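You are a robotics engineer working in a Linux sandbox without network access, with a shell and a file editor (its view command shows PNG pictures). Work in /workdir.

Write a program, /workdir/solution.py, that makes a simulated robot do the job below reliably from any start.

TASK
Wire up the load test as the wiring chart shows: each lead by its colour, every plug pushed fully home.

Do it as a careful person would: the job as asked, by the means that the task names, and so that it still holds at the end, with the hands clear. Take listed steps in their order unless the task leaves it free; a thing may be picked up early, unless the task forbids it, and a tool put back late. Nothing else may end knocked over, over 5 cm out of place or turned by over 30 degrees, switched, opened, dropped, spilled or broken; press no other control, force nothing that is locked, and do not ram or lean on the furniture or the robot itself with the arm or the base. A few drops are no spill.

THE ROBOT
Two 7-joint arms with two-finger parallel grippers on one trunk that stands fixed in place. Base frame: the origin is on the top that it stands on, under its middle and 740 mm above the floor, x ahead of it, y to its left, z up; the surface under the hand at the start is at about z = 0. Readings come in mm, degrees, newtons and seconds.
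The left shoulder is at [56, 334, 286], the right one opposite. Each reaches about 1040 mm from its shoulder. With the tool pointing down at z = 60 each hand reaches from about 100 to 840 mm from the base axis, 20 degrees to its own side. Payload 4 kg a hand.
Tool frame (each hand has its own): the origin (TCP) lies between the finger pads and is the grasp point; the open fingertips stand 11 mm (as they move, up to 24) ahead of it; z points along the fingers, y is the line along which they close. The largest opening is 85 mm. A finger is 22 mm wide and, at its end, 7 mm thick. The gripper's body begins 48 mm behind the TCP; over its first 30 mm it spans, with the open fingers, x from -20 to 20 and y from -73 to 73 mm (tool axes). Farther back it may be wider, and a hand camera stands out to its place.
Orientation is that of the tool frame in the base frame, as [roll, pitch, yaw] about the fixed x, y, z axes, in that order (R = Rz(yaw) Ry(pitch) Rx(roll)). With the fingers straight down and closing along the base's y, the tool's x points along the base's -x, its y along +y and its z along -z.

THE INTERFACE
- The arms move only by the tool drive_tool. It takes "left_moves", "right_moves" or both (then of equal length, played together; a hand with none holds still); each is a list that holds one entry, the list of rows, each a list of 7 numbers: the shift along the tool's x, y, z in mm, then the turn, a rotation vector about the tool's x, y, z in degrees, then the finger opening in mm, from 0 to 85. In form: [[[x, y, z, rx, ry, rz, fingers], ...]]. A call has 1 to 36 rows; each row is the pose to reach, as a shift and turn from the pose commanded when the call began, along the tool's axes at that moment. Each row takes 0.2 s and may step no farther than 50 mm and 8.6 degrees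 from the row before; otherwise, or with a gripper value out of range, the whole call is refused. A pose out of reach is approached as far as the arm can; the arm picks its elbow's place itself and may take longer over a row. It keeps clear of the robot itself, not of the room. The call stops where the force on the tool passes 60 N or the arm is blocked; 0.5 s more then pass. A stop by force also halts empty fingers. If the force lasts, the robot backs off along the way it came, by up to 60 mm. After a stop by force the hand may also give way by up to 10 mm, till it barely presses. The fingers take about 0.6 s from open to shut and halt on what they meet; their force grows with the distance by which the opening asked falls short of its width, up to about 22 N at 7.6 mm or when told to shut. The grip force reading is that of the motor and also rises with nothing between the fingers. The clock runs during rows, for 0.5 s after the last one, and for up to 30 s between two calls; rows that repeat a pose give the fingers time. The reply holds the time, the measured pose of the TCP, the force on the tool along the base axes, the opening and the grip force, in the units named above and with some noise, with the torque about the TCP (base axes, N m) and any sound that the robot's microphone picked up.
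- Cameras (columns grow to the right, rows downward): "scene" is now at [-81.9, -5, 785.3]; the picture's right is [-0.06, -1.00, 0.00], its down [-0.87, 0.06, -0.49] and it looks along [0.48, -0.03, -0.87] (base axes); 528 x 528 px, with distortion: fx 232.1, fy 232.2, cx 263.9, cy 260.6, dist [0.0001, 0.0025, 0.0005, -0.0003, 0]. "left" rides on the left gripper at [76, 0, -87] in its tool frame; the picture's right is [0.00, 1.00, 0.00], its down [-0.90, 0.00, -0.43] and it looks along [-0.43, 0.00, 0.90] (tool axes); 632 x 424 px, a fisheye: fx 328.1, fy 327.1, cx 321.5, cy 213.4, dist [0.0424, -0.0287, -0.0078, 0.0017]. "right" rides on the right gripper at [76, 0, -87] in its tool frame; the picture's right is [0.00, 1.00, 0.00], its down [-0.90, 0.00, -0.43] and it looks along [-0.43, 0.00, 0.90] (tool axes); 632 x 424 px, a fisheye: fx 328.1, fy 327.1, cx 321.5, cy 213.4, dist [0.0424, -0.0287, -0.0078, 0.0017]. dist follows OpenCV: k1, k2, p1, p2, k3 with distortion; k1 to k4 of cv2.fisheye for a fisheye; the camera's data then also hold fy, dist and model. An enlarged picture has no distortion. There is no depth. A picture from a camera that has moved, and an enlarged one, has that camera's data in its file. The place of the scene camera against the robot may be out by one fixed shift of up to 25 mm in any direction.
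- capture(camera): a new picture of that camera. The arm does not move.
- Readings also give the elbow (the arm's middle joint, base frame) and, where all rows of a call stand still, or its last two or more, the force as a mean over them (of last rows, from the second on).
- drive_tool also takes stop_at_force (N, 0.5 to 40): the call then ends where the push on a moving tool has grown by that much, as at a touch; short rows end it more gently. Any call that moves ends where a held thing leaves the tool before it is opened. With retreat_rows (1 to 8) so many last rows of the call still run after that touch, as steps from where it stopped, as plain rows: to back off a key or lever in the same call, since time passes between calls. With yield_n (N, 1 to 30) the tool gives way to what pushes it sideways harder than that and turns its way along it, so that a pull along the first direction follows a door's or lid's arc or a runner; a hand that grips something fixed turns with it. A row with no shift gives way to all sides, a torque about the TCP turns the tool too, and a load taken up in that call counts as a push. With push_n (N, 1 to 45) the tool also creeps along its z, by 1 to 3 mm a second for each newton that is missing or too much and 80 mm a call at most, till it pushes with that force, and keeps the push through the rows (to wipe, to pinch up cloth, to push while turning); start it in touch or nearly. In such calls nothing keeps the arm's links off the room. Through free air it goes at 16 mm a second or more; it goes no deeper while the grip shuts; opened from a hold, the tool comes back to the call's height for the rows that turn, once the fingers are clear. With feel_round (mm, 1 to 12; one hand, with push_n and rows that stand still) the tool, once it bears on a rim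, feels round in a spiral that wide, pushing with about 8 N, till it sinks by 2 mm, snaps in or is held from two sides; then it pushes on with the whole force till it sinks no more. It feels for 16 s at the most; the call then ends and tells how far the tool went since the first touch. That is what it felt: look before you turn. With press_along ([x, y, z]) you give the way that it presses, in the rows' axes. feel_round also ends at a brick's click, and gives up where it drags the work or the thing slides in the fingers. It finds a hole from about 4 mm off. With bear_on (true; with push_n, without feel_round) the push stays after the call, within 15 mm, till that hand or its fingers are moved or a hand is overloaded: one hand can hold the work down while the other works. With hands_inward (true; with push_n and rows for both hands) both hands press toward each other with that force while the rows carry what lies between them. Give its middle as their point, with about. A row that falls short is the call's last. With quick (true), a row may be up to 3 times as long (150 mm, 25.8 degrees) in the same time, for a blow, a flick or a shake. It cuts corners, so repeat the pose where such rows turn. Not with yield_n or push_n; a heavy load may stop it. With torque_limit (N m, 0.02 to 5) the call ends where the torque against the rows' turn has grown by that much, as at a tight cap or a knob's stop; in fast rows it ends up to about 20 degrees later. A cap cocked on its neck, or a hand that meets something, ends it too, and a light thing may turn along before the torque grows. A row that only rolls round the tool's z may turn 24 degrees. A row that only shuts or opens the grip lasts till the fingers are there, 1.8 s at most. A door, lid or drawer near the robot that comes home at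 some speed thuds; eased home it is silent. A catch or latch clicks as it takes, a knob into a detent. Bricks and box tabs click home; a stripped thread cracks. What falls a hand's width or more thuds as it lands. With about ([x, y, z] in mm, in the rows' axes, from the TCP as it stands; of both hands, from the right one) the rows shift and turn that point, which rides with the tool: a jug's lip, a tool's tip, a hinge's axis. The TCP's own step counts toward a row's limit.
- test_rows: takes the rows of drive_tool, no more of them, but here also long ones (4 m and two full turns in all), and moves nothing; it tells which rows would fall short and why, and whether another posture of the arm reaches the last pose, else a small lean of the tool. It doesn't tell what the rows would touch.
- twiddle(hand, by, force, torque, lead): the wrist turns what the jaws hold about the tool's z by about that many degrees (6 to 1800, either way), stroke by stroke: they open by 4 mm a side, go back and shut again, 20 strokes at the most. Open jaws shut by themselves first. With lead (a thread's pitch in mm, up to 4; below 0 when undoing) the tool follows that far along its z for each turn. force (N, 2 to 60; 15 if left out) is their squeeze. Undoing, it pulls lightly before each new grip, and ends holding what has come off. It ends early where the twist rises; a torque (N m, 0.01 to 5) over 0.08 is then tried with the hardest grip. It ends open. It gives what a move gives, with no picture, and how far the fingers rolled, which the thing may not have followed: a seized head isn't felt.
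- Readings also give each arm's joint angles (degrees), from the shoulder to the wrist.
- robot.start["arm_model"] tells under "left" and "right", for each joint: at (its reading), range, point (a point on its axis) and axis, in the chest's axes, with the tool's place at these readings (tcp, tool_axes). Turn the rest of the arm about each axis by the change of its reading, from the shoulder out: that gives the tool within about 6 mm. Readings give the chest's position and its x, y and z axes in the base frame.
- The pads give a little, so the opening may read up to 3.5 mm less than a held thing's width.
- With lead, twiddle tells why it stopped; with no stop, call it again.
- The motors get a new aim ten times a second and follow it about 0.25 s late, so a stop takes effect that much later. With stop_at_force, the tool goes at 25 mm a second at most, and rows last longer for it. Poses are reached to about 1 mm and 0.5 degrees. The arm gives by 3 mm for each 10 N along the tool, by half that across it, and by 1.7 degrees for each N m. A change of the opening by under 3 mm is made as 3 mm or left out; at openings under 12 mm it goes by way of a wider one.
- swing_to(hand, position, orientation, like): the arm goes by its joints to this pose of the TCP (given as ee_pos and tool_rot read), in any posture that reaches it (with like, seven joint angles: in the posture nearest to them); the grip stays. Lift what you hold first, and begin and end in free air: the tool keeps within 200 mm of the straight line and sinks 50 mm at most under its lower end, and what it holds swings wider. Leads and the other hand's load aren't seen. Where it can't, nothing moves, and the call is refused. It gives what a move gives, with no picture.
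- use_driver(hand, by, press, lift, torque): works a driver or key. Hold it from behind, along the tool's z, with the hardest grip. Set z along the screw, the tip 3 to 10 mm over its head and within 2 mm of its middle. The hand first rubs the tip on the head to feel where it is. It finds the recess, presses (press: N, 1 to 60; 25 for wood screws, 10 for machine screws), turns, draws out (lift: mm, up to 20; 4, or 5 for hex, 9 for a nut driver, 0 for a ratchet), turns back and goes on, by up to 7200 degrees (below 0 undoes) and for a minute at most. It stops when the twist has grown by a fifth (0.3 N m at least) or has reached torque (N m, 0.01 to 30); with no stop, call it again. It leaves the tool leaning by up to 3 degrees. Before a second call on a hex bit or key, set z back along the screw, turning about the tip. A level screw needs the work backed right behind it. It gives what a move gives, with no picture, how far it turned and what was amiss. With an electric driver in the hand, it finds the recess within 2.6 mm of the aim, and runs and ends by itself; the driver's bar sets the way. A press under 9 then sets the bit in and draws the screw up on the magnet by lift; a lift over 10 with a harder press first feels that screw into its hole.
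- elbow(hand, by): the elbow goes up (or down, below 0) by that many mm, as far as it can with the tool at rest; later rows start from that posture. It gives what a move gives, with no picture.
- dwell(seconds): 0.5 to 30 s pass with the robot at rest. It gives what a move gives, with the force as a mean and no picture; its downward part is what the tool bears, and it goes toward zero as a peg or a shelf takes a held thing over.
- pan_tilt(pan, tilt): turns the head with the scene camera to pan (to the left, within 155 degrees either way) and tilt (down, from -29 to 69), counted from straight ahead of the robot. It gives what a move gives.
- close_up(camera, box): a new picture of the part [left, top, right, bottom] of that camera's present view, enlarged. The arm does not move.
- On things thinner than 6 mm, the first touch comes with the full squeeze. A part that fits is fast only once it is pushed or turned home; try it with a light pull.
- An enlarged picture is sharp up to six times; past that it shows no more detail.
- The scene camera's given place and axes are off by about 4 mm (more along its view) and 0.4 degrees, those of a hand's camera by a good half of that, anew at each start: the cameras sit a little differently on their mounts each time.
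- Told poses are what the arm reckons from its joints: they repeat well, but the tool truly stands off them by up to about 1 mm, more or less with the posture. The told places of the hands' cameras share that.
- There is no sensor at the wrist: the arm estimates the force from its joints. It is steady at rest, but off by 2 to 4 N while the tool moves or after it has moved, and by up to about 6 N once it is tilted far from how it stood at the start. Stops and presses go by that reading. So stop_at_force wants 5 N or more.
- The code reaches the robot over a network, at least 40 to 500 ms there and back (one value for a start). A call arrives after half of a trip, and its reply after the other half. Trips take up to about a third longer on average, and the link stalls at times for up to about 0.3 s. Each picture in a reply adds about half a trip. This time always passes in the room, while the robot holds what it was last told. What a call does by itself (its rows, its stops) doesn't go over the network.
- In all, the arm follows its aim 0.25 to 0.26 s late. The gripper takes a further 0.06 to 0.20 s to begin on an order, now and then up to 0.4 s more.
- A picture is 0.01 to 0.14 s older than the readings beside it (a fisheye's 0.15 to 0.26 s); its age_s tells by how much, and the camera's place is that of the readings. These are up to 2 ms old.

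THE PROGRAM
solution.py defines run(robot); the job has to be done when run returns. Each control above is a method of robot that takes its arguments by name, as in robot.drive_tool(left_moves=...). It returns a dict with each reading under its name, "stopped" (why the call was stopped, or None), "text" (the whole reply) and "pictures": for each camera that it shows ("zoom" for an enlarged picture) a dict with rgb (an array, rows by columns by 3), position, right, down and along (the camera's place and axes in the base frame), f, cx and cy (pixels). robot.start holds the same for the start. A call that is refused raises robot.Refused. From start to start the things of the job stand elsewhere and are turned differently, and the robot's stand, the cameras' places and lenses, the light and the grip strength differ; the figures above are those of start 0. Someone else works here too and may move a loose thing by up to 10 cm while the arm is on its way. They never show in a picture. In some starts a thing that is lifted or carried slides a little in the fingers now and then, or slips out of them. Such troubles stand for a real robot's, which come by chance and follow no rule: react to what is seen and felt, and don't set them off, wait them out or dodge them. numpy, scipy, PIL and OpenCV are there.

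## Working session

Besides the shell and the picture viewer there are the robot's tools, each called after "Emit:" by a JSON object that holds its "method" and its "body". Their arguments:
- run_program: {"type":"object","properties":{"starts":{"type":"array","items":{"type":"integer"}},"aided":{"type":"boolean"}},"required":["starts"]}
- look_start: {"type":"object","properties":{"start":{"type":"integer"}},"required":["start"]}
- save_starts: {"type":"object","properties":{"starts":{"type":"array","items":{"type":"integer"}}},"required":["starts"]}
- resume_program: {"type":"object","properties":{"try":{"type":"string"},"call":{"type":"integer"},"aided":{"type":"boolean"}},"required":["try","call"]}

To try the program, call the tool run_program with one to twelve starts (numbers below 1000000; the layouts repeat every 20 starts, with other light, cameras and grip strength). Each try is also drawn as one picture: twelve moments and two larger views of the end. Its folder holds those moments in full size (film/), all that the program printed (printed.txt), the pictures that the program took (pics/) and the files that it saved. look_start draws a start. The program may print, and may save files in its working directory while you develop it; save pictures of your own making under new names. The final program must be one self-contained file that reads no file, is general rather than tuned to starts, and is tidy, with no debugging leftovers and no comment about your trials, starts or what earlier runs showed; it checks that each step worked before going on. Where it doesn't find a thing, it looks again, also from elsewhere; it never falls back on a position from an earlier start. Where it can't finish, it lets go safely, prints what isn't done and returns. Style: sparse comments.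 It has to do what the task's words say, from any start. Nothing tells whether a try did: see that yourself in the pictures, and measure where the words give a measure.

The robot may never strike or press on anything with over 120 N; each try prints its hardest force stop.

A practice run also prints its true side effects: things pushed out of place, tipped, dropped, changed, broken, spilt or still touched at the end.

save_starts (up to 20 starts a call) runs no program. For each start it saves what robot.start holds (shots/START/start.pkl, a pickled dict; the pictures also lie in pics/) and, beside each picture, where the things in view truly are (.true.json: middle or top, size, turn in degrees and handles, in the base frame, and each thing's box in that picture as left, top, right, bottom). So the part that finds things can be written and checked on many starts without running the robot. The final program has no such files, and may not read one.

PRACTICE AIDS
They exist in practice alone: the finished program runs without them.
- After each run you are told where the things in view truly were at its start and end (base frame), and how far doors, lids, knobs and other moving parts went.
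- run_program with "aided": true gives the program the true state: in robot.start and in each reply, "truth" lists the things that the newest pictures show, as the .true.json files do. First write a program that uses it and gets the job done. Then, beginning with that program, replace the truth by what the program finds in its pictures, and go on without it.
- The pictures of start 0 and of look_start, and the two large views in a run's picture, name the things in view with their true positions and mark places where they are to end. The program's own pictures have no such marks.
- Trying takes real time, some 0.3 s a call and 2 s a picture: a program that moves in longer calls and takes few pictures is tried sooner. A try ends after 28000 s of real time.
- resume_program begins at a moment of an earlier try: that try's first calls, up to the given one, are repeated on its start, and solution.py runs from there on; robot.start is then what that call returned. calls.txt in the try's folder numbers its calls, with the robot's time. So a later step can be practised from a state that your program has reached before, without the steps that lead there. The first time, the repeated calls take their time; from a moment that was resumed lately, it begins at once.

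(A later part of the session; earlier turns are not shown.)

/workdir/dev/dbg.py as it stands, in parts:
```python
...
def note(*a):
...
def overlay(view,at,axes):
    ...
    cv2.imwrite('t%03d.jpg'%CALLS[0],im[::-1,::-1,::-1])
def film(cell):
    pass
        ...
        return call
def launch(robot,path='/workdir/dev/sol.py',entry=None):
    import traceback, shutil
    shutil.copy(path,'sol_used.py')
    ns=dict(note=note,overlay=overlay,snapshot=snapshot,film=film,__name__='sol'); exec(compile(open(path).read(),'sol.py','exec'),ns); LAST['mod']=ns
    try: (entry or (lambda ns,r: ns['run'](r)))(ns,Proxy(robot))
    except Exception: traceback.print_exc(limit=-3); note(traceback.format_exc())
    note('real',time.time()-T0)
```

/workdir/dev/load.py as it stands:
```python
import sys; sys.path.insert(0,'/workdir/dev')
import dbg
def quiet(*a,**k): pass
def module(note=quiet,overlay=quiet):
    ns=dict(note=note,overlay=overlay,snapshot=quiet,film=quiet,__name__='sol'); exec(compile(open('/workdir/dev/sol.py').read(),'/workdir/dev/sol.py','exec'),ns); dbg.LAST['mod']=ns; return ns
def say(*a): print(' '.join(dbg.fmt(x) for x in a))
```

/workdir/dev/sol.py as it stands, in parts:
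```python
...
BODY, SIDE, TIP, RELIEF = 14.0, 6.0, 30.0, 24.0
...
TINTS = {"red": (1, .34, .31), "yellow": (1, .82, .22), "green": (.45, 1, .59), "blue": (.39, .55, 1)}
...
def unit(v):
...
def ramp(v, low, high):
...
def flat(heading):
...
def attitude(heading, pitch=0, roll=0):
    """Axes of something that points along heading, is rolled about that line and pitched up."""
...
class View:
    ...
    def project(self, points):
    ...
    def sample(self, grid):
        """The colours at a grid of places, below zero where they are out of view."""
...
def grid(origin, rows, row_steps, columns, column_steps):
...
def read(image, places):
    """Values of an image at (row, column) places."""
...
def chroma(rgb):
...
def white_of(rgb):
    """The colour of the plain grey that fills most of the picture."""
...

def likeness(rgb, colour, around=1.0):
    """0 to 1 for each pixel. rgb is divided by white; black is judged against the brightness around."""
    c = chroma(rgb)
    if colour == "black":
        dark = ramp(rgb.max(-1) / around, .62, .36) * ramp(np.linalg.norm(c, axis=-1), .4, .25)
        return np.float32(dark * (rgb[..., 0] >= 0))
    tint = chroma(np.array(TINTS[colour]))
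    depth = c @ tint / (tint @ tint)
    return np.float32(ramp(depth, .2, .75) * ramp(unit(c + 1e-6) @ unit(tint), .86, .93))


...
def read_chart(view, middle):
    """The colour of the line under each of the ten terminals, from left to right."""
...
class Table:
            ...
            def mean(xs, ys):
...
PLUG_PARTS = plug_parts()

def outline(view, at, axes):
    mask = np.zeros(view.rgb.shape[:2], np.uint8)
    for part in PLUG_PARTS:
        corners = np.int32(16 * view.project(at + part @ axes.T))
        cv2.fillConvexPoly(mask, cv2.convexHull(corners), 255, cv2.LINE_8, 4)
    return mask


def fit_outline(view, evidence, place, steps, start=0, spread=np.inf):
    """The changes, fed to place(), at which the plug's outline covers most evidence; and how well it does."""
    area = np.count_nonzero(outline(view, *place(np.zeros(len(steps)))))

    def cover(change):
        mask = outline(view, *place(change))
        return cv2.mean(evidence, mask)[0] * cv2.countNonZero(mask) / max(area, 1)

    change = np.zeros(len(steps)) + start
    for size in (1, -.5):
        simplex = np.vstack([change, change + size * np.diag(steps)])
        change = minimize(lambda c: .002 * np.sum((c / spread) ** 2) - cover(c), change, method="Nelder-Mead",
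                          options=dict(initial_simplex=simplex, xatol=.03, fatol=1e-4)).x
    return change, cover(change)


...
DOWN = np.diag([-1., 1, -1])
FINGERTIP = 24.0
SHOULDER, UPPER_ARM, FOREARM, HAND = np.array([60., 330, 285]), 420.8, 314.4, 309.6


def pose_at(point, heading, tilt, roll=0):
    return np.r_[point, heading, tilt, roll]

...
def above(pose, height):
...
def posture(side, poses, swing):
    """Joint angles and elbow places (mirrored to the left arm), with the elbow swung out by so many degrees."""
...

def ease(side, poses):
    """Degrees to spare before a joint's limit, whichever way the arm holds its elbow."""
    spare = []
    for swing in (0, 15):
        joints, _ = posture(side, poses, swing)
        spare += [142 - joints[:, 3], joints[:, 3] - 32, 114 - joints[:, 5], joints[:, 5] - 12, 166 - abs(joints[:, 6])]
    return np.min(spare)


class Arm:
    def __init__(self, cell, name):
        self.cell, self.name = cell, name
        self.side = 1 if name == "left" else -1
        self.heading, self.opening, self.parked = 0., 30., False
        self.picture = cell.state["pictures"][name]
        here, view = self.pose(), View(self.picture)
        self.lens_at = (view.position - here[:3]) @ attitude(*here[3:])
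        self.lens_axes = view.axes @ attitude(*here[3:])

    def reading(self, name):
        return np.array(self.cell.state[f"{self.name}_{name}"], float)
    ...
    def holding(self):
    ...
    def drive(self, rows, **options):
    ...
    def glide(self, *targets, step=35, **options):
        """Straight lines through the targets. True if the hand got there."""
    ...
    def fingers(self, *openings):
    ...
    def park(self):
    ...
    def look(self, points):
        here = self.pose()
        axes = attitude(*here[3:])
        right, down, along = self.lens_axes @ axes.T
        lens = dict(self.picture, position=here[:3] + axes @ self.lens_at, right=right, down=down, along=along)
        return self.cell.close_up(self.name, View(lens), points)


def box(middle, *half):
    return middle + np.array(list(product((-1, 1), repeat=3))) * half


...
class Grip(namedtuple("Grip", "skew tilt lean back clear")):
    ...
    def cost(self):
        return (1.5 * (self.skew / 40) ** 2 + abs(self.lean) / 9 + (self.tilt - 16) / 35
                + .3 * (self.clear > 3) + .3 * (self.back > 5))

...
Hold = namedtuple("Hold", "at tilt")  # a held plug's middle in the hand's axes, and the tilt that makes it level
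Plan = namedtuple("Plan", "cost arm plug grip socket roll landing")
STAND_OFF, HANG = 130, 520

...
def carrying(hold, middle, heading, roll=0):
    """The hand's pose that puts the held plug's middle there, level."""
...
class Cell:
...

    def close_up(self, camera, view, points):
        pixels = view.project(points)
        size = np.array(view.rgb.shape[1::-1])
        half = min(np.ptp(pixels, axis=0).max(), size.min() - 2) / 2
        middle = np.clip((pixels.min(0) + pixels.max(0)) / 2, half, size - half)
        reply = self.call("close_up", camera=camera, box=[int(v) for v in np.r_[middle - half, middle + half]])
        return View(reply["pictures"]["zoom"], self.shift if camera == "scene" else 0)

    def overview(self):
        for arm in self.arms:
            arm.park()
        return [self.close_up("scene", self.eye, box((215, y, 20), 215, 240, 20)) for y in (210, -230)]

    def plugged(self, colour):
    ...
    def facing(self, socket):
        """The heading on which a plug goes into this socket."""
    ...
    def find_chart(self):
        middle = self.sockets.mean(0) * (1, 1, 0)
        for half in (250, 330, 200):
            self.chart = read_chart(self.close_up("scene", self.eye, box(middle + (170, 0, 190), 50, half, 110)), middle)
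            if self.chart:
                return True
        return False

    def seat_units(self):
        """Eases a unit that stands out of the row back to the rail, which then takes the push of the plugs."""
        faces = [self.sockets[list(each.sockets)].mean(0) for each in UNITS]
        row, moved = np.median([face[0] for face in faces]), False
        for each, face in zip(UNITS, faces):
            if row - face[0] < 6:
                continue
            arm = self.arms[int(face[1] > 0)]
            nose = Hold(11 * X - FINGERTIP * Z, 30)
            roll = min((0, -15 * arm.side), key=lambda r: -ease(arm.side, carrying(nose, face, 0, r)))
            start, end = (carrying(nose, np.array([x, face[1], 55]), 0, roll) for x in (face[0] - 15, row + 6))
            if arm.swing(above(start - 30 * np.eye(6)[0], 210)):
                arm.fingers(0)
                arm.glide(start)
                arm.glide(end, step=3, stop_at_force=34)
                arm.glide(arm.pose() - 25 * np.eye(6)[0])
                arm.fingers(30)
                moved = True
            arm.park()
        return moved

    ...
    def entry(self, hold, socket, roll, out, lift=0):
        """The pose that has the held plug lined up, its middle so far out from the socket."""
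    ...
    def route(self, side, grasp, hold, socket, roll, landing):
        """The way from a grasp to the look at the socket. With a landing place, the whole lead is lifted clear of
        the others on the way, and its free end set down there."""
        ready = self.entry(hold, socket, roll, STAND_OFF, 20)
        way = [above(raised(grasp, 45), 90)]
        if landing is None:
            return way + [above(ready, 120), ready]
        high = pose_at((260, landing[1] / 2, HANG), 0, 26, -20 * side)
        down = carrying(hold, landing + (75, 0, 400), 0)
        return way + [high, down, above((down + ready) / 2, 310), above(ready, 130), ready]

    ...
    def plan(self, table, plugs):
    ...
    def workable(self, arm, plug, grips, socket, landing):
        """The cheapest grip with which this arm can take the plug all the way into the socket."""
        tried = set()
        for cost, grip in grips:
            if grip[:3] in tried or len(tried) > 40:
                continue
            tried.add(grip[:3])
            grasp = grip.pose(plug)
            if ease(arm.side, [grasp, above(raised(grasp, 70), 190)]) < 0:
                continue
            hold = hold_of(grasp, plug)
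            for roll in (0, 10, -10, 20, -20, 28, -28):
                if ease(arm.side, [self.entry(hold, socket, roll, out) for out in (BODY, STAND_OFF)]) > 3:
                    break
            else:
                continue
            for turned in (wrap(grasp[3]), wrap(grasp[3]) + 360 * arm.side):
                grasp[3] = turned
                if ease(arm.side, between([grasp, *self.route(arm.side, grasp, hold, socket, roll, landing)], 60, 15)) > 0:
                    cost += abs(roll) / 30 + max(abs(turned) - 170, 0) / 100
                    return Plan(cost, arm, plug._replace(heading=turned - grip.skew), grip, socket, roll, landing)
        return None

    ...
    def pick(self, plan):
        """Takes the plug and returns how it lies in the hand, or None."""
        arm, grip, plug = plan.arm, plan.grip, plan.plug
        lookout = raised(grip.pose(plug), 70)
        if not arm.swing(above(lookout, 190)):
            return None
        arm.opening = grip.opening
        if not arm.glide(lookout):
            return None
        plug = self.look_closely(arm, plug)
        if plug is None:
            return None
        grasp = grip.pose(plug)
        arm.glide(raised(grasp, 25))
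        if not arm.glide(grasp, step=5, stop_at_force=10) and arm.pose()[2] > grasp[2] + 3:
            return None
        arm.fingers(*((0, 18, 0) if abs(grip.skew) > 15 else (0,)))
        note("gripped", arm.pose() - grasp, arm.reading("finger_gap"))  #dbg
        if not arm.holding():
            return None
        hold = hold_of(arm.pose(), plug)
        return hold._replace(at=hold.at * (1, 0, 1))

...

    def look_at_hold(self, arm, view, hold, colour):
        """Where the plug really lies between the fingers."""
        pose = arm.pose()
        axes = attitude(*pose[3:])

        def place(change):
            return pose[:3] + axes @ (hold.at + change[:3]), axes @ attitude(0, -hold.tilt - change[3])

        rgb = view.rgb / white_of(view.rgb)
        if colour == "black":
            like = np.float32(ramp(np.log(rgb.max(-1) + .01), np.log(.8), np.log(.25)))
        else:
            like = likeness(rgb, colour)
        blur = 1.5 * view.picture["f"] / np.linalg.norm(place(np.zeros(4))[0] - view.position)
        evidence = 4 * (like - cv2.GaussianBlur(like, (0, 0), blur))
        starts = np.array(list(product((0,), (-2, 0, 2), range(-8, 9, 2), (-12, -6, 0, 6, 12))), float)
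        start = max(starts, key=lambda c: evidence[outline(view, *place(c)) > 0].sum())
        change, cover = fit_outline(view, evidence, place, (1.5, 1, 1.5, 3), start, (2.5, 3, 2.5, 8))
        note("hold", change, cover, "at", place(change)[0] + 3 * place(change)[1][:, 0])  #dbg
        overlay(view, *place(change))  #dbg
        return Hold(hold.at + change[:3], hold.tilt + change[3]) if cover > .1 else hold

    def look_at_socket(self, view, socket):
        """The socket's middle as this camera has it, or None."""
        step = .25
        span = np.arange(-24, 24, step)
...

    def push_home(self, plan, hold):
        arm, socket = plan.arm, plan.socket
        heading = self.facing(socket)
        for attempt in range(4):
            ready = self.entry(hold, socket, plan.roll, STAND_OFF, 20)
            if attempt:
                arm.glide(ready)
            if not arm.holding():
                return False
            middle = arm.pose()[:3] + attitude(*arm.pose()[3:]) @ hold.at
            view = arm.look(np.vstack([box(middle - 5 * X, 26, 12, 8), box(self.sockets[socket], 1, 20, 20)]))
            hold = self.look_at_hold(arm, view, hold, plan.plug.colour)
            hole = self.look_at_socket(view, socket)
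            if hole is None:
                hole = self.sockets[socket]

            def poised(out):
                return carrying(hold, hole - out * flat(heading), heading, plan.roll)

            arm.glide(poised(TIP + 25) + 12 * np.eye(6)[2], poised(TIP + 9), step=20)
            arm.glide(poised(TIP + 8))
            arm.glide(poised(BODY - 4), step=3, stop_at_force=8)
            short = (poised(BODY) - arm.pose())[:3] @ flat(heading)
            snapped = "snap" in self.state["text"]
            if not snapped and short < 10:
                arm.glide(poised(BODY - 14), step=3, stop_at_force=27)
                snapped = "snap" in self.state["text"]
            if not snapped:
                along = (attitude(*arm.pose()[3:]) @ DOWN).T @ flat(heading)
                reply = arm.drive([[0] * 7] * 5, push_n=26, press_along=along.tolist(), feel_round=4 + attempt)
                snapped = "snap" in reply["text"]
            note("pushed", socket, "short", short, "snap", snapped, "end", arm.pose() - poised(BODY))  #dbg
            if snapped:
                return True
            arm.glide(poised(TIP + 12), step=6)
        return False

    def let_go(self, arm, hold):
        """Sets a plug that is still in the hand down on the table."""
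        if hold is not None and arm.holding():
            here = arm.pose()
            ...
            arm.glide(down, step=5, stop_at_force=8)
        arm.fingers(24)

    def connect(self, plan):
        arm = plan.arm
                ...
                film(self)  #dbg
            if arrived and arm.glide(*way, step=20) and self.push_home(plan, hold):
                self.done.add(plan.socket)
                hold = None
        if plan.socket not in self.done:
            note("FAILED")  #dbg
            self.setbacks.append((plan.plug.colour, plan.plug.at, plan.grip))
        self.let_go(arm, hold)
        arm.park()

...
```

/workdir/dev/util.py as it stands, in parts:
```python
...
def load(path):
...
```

View /workdir/dev/m0.png

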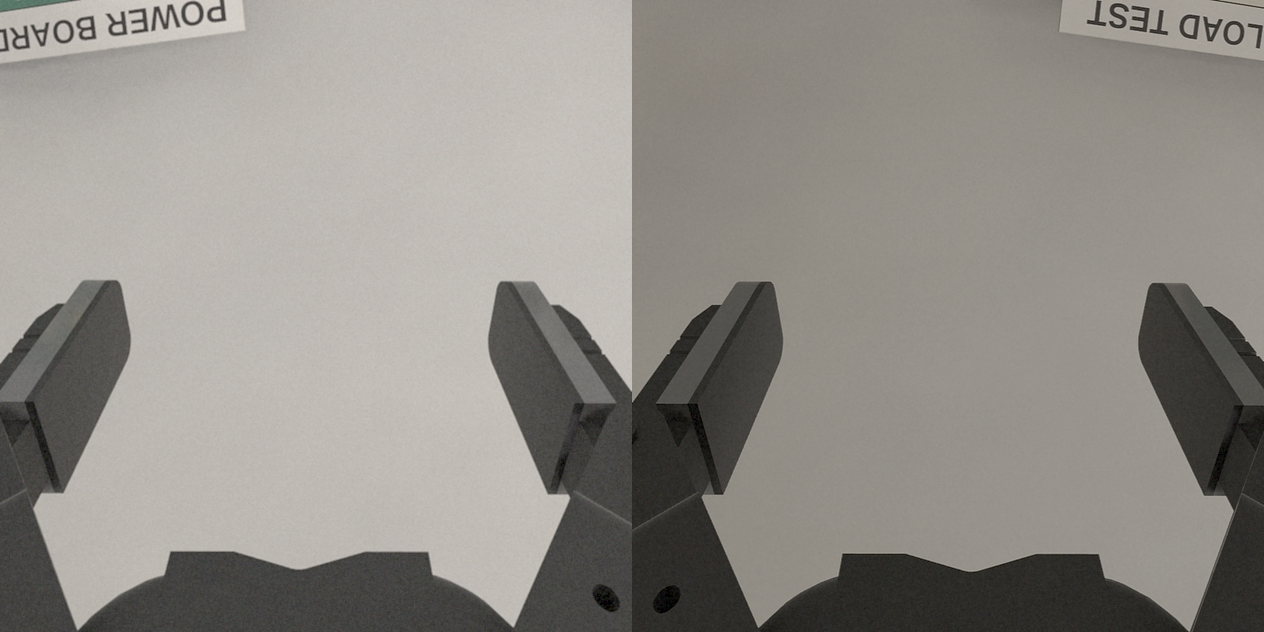

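```bash
cd /workdir; python - <<'E'
s=open('dev/sol.py').read()
def rep(a,b,n=1):
    global s
    assert s.count(a)>=1,a
    s=s.replace(a,b)
def block(a,b,new):
    global s
    i=s.index(a); j=s.index(b,i); s=s[:i]+new+s[j:]
rep('''def likeness(rgb, colour, around=1.0):
    """0 to 1 for each pixel. rgb is divided by white; black is judged against the brightness around."""
''','''def depth_of(rgb, colour):
    tint = chroma(np.array(TINTS[colour]))
    return chroma(rgb) @ tint / (tint @ tint)


def likeness(rgb, colour, around=1.0, floor=.2):
    """0 to 1 for each pixel. rgb is divided by white; black is judged against the brightness around."""
''')
rep('''    tint = chroma(np.array(TINTS[colour]))
    depth = c @ tint / (tint @ tint)
    return np.float32(ramp(depth, .2, .75) * ramp(unit(c + 1e-6) @ unit(tint), .86, .93))
''','''    hue = unit(c + 1e-6) @ unit(chroma(np.array(TINTS[colour])))
    return np.float32(ramp(depth_of(rgb, colour), floor, .6 + floor * .7) * ramp(hue, .86, .93))
''')
block('def outline(','def fit_outline','''def silhouette(view, parts):
    mask = np.zeros(view.rgb.shape[:2], np.uint8)
    for part in parts:
        cv2.fillConvexPoly(mask, cv2.convexHull(np.int32(16 * view.project(part))), 255, cv2.LINE_8, 4)
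    return mask


def outline(view, at, axes):
    return silhouette(view, [at + part @ axes.T for part in PLUG_PARTS])


''')
block('def ease(','class Arm','''def distance_to(points, a, b):
    a, b = np.array(a, float), np.array(b, float)
    along = np.clip((points - a) @ (b - a) / ((b - a) @ (b - a)), 0, 1)
    return np.linalg.norm(points - a - along[..., None] * (b - a), axis=-1)


def ease(side, poses):
    """What there is to spare, in degrees or mm, before a joint's limit or the robot's own body."""
    poses, spare = np.atleast_2d(poses), []
    for swing in (0, 15):
        joints, _ = posture(side, poses, swing)
        spare += [142 - joints[:, 3], joints[:, 3] - 32, 114 - joints[:, 5], joints[:, 5] - 12, 166 - abs(joints[:, 6])]
    for offset, radius in (((-76, 0, 87), 42), ((0, 0, 80), 70), ((0, 0, 200), 65), ((0, 0, HAND), 72)):
        points = (poses[:, :3] + attitude(*poses[:, 3:].T) @ offset) * (1, side, 1)
        spare += [distance_to(points, a, b) - radius - girth for a, b, girth in TRUNK]
    return np.min(spare)


def finger_offset(view, pose, gap):
    """How far a hand's camera sits from its told place, from the edges of the open fingers against a pale ground."""
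    axes, scan, normals, offsets = attitude(*pose[3:]), np.arange(-9, 9, .1), [], []
    for side in (-1, 1):
        for edge, along, inward in (((11, side * gap / 2, 10), Z, side * Y), ((-11, side * (gap / 2 + 3.5), -11), Y, Z)):
            edge, along, inward = pose[:3] + axes @ edge, axes @ along, axes @ inward
            light = view.sample(grid(edge, along, np.linspace(-1, 1, 5), inward, scan)).mean((0, 2))
            pale, dark = light[:10].mean(), light.min()
            if pale < 1.5 * dark + 5:
                return None
            seen = edge + inward * scan[np.argmax(light < .7 * pale + .3 * dark)]
            normals.append(unit(np.cross(seen - view.position, along)))
            offsets.append(normals[-1] @ (edge - view.position))
    return np.linalg.lstsq(np.array(normals), offsets, rcond=None)[0] @ axes


''')
rep('''SHOULDER, UPPER_ARM, FOREARM, HAND = np.array([60., 330, 285]), 420.8, 314.4, 309.6
''','''SHOULDER, UPPER_ARM, FOREARM, HAND = np.array([60., 330, 285]), 420.8, 314.4, 309.6
# Both arms' columns, the parked arm's upper arm and the head's mast, as seen by the left arm.
TRUNK = (((60, 330, 0), (60, 330, 285), 50), ((60, -330, 0), (60, -330, 285), 50),
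         ((60, -330, 285), (-26, -357, 696), 50), ((0, 0, 0), (-80, 0, 785), 40))
''')
rep('''        self.lens_axes = view.axes @ attitude(*here[3:])
''','''        self.lens_axes = view.axes @ attitude(*here[3:])
        self.lens_offset = np.zeros(3)
''')
block('        return self.cell.close_up(self.name, View(lens), points)','def box(','''        return self.cell.close_up(self.name, View(lens, axes @ self.lens_offset), points, axes @ self.lens_offset)

    def calibrate(self):
        self.fingers(85, 85)
        here = self.pose()
        view = self.look(here[:3] + box(np.zeros(3), 14, 52, 16) @ attitude(*here[3:]).T)
        for _ in range(2):
            offset = finger_offset(view, here, self.reading("finger_gap"))
            note("lens", self.name, offset)  #dbg
            if offset is not None:
                self.lens_offset += offset
                view.position += attitude(*here[3:]) @ offset
        self.fingers(30)
        self.parked = True


''')
rep("def close_up(self, camera, view, points):","def close_up(self, camera, view, points, shift):")
rep('self.shift if camera == "scene" else 0)','shift)')
rep("box((215, y, 20), 215, 240, 20))","box((215, y, 20), 215, 240, 20), self.shift)")
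rep('''            self.chart = read_chart(self.close_up("scene", self.eye, box(middle + (170, 0, 190), 50, half, 110)), middle)
''','''            view = self.close_up("scene", self.eye, box(middle + (170, 0, 190), 50, half, 110), self.shift)
            self.chart = read_chart(view, middle)
''')
rep("            arm.park()\n        if not self.find_sockets","            arm.park()\n            arm.calibrate()\n        if not self.find_sockets")
rep("STAND_OFF, HANG = 130, 520","STAND_OFF, HANG = 55, 520")
rep("STAND_OFF, 20)","STAND_OFF, 5)")
rep("return way + [above(ready, 120), ready]","return way + [above(ready - 15 * FORWARD, 120), ready]")
rep("above(ready, 130), ready]","above(ready - 15 * FORWARD, 130), ready]")
rep("FINGERTIP = 24.0\n","FORWARD, UPWARD = np.eye(6)[[0, 2]]\nFINGERTIP = 24.0\n")
rep("np.eye(6)[0]","FORWARD")
rep("for out in (BODY, STAND_OFF)]","for out in (BODY, STAND_OFF + 15)]")
rep("abs(self.lean) / 9","abs(self.lean) / 6")
rep('''        arm.fingers(*((0, 18, 0) if abs(grip.skew) > 15 else (0,)))
''','''        arm.fingers(0)
        if abs(grip.skew) > 15 or arm.reading("finger_gap") > 12.4:
            arm.fingers(18, 0)
''')
rep('''        if not arm.holding():
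            return None
        hold = hold_of''','''        if not 11 < arm.reading("finger_gap") < 12.7:
            return None
        hold = hold_of''')
block('    def look_at_hold(','    def look_at_socket','''    def look_at_hold(self, pose, view, hold, colour, socket):
        """Where the plug really lies between the fingers."""
        axes = attitude(*pose[3:])

        def place(change):
            return pose[:3] + axes @ (hold.at + (change[0], 0, change[1])), axes @ attitude(0, -hold.tilt - change[2])

        floor = view.sample(grid(self.sockets[socket] * (1, 1, 0), X, np.arange(-60, -10, 2.), Y, np.arange(-25, 25, 2.)))
        rgb = view.rgb / white_of(floor)
        pads = silhouette(view, [pose[:3] + box((0, y, 0), 11, 10, FINGERTIP) @ axes.T for y in (-15.7, 15.7)]) > 0
        like = likeness(rgb, "black") * ~pads
        if colour == "black":
            evidence = np.where(pads, 0, 3 * like - 2)
        else:
            face = view.sample(grid(self.sockets[socket], Z, np.arange(-20, -10.), Y, np.arange(-6, 7.))) / white_of(floor)
            like = np.maximum(like, likeness(rgb, colour, floor=max(.2, np.median(depth_of(face, colour)) + .05)))
            evidence = np.where(pads, 1.5 * like - .5, 3 * like - 2)
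        evidence = np.float32(evidence)
        starts = np.array([(.5 * k, .85 * k, pitch) for k in range(-8, 9) for pitch in range(-24, 25, 6)])
        start = max(starts, key=lambda c: evidence[outline(view, *place(c)) > 0].sum())
        change, cover = fit_outline(view, evidence, place, (1.5, 1.5, 3), start, (.8, .8, 6))
        note("hold", change, cover)  #dbg
        overlay(view, *place(change))  #dbg
        keep(dict(pose=pose, picture=view.picture, position=view.position, hold=tuple(hold), colour=colour, socket=socket, sockets=self.sockets))  #dbg
        return Hold(hold.at + (change[0], 0, change[1]), hold.tilt + change[2]) if cover > .3 else hold

''')
block('    def push_home(','    def connect(','''    def push_home(self, plan, hold):
        """Lines the plug up by eye and pushes till it snaps in. Returns whether it did, and how it is held."""
        arm, socket = plan.arm, plan.socket
        heading = self.facing(socket)
        way = flat(heading)
        for attempt in range(4):
            if attempt:
                arm.glide(self.entry(hold, socket, plan.roll, STAND_OFF, 5), step=10)
            if not arm.holding():
                break
            here = arm.pose()
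            middle = here[:3] + attitude(*here[3:]) @ hold.at
            view = arm.look(np.vstack([box(middle - 5 * X, 28, 12, 10), box(self.sockets[socket], 1, 20, 16)]))
            hold = self.look_at_hold(here, view, hold, plan.plug.colour, socket)
            hole = self.look_at_socket(view, socket)
            if hole is None:
                hole = self.sockets[socket]

            def poised(out):
                return carrying(hold, hole - out * way, heading, plan.roll)

            arm.glide(poised(TIP + 8), step=10)
            arm.glide(poised(TIP + 6))
            arm.glide(poised(BODY), step=2, stop_at_force=7)
            heard, short = self.state["text"], (poised(BODY) - arm.pose())[:3] @ way
            note("touch", socket, "short", short, arm.pose() - poised(BODY + short))  #dbg
            if short > 11:
                hold = hold._replace(at=hold.at + attitude(0, -hold.tilt)[:, 0] * np.clip(short - TIP + BODY, -6, 6))
                if attempt:
                    along = (attitude(*arm.pose()[3:]) @ DOWN).T @ way
                    heard += arm.drive([[0] * 7] * 5, push_n=9, press_along=along.tolist(), feel_round=3 + attempt)["text"]
                    short = (poised(BODY) - arm.pose())[:3] @ way
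                    note("felt", short, arm.pose() - poised(BODY + short))  #dbg
            if "snap" not in heard and short <= 11:
                arm.glide(arm.pose() + np.r_[(short + 8) * way, 0, 0, 0], step=1.5, stop_at_force=28)
                heard += self.state["text"]
            note("pushed", "snap" in heard, "end", arm.pose() - poised(BODY))  #dbg
            if "snap" in heard:
                return True, hold
            arm.glide(arm.pose() - np.r_[(26 - min(short, 16)) * way, 0, 0, 0], step=5)
        return False, hold

    def set_down(self, arm, hold):
        """Lays a plug that is still in the hand on the table, away from the units."""
        here = arm.pose()
        spot = np.array([self.sockets[:, 0].min() - 110, np.clip(here[1], -230, 230), SIDE + 3])
        down = carrying(hold, spot, here[3])
        arm.glide(above(here, 90), above(down, max(here[2], 90)), above(down, 50), step=20)
        arm.glide(down, step=5, stop_at_force=8)

''')
block('            if arrived and arm.glide(*way','        if plan.socket not in self.done','''            home = False
            if arrived and arm.glide(*way, step=20):
                home, hold = self.push_home(plan, hold)
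            if home:
                self.done.add(plan.socket)
            elif arm.holding():
                self.set_down(arm, hold)
''')
rep("        self.let_go(arm, hold)\n","        arm.fingers(24)\n")
open('dev/sol.py','w').write(s)
d=open('dev/dbg.py').read()
d=d.replace("def film(cell)","def keep(d):\n    d['truth']=LAST.get('truth'); pickle.dump(d,open('k%03d.pkl'%CALLS[0],'wb'))\ndef film(cell)").replace("film=film,","film=film,keep=keep,").replace("l[:110]","l[:170]")
open('dev/dbg.py','w').write(d)
d=open('dev/load.py').read().replace("film=quiet,","film=quiet,keep=quiet,"); open('dev/load.py','w').write(d)
E
cat > dev/t7.py <<'E'
import sys,glob,json,time,pickle; sys.path.insert(0,'dev')
from util import load as L
from load import *
globals().update({k:v for k,v in module(say).items() if not k.startswith('__')})
class R: pass
out=[]
for s in range(20,32):
    r=R(); r.start=pickle.load(open(f'shots/{s%20}/start.pkl','rb')); c=Cell(r)
    for n,arm in zip(('008','009'),c.arms):
        v=View(L(f'runs/005_start{s}/pics/{n}_zoom')); H=v.axes.T@arm.lens_axes; p,ro,h=Rotation.from_matrix(H).as_euler('yxz',degrees=True)
        pose=pose_at(v.position-H@arm.lens_at,h,-p,ro)
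        o=finger_offset(v,pose,85.3)
        if o is None: print(s,n,None); continue
        v.position+=H@o; o2=finger_offset(v,pose,85.3); out.append(o+o2); say(s,n,o+o2,o2)
say(np.mean(out,0),np.std(out,0),c.arms[0].lens_at)
E
python dev/t7.py | paste - - 
```

```text
20 008 [1.6 2.6 -5.4] [0.00 -0.00 -0.00]	20 009 [-2.4 -0.48 -2.8] [0.00 0.00 0.05]
21 008 [0.40 0.70 -2.8] [0.00 -0.00 -0.00]	21 009 None
22 008 [0.01 0.40 -4.4] [0.00 -0.00 0.04]	22 009 None
23 008 [3.4 -0.71 -5.4] [0.00 0.10 -0.00]	23 009 None
24 008 [-0.51 1.5 -3.4] [0.00 -0.00 -0.00]	24 009 [1.0 1.9 -0.10] [0.10 0.05 -0.15]
25 008 [-2.8 0.15 -4.3] [0.00 -0.00 0.05]	25 009 [3.0 -1.8 -3.1] [0.00 0.00 0.05]
26 008 [0.31 -0.45 -3.3] [0.10 0.05 -0.10]	26 009 [-1.1 0.95 -3.6] [0.00 0.00 0.05]
27 008 [1.4 0.59 -3.4] [-0.00 0.00 0.00]	27 009 [-0.50 -2.3 -4.8] [0.00 0.00 -0.00]
28 008 [-2.2 0.97 -1.7] [0.00 -0.00 0.10]	28 009 [-1.4 -0.73 -4.3] [0.10 0.05 -0.10]
29 008 [0.31 -0.65 -2.7] [0.10 0.05 -0.15]	29 009 None
30 008 [2.4 -1.4 -8.7] [0.00 0.00 -0.05]	30 009 None
31 008 None	31 009 [2.9 0.60 -4.5] [0.10 -0.05 -0.15]
[0.32 0.11 -3.8] [1.8 1.2 1.7] [-75.6 0.20 87.6]	
```

```bash
cd /workdir; ls; wc dev/sol.py; cat solution.py; cat dev/dbg.py
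```

```text
dev
pics
runs
shots
solution.py
start0
  971  5638 47255 dev/sol.py
import sys; sys.path.insert(0,'/workdir/dev')
import dbg
def run(robot): dbg.launch(robot)
import time, json, pickle, cv2, numpy as np
LOG=[None]; CALLS=[0]; T0=time.time(); LAST={}
def fmt(v):
    if isinstance(v,np.ndarray) and v.ndim==0: v=float(v)
    if isinstance(v,np.ndarray): return '['+' '.join(fmt(x) for x in v)+']'
    if isinstance(v,(float,np.floating)): return '%.2f'%v if abs(v)<1 else '%.1f'%v
    if isinstance(v,(list,tuple)): return '('+' '.join(fmt(x) for x in v)+')'
    return str(v)
def note(*a):
    with open('log.txt','a') as f: f.write('%03d '%CALLS[0]+' '.join(fmt(x) for x in a)+'\n')
def overlay(view,at,axes):
    import sys
    sol=LAST['mod']; m=sol['outline'](view,at,axes); im=np.uint8(view.rgb).copy()
    cs,_=cv2.findContours(m,cv2.RETR_EXTERNAL,cv2.CHAIN_APPROX_NONE); cv2.drawContours(im,cs,-1,(255,0,255),1)
    cv2.circle(im,tuple(int(v) for v in view.project(at+30*axes[:,0])),3,(0,255,255),-1)
    cv2.imwrite('o%03d.jpg'%CALLS[0],im[:,:,::-1])
    T=LAST.get('truth')
    if T:
        P=[np.array(t['centre']) for t in T if 'plug' in t['name']]
        if P: c=at+3*axes[:,0]; note('   err',c-min(P,key=lambda p:np.linalg.norm(p-c)))
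def snapshot(table,plugs):
    im=np.uint8(np.clip(table.rgb*150,0,255)).copy()
    for p in plugs:
        a=(p.at[:2]-table.low)[::-1]; d=np.array([np.sin(np.radians(p.heading)),np.cos(np.radians(p.heading))])
        cv2.line(im,tuple(int(v) for v in a+18*d),tuple(int(v) for v in a+40*d),(255,0,255),1)
    cv2.imwrite('t%03d.jpg'%CALLS[0],im[::-1,::-1,::-1])
def keep(d):
    d['truth']=LAST.get('truth'); pickle.dump(d,open('k%03d.pkl'%CALLS[0],'wb'))
def film(cell):
    pass
class Proxy:
    def __init__(s,r): s._r=r; s.start=r.start; s.Refused=r.Refused
    def __getattr__(s,name):
        f=getattr(s._r,name)
        def call(**kw):
            CALLS[0]+=1
            r=f(**kw)
            h=kw.get('hand') or ('left' if 'left_moves' in kw else 'right' if 'right_moves' in kw else None)
            T=r.get('truth')
            if T is not None and name in('close_up','capture'): LAST['truth']=T['things'] if isinstance(T,dict) else T
            if h:
                extra=[l[:170] for l in r['text'].split('\n') if not l.startswith(('clock','left_','right_','chest','head','left joints','right joints'))]
                o={k:v for k,v in kw.items() if k in('stop_at_force','push_n','feel_round')}
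                with open('moves.txt','a') as g: g.write('%03d %.0f %s %s %s F%s g%.1f q%s el%s %s %s\n'%(CALLS[0],r['clock'],name[:5],h[0],fmt(np.array(r[h+'_ee_pos'])),fmt(np.array(r[h+'_wrist_force'])),r[h+'_finger_gap'],np.int32(r[h+'_joint angles']),np.int32(r[h+'_elbow']),o or '',extra or ''))
            return r
        return call
def launch(robot,path='/workdir/dev/sol.py',entry=None):
    import traceback, shutil
    shutil.copy(path,'sol_used.py')
    ns=dict(note=note,overlay=overlay,snapshot=snapshot,film=film,keep=keep,__name__='sol'); exec(compile(open(path).read(),'sol.py','exec'),ns); LAST['mod']=ns
    try: (entry or (lambda ns,r: ns['run'](r)))(ns,Proxy(robot))
    except Exception: traceback.print_exc(limit=-3); note(traceback.format_exc())
    note('real',time.time()-T0)
```

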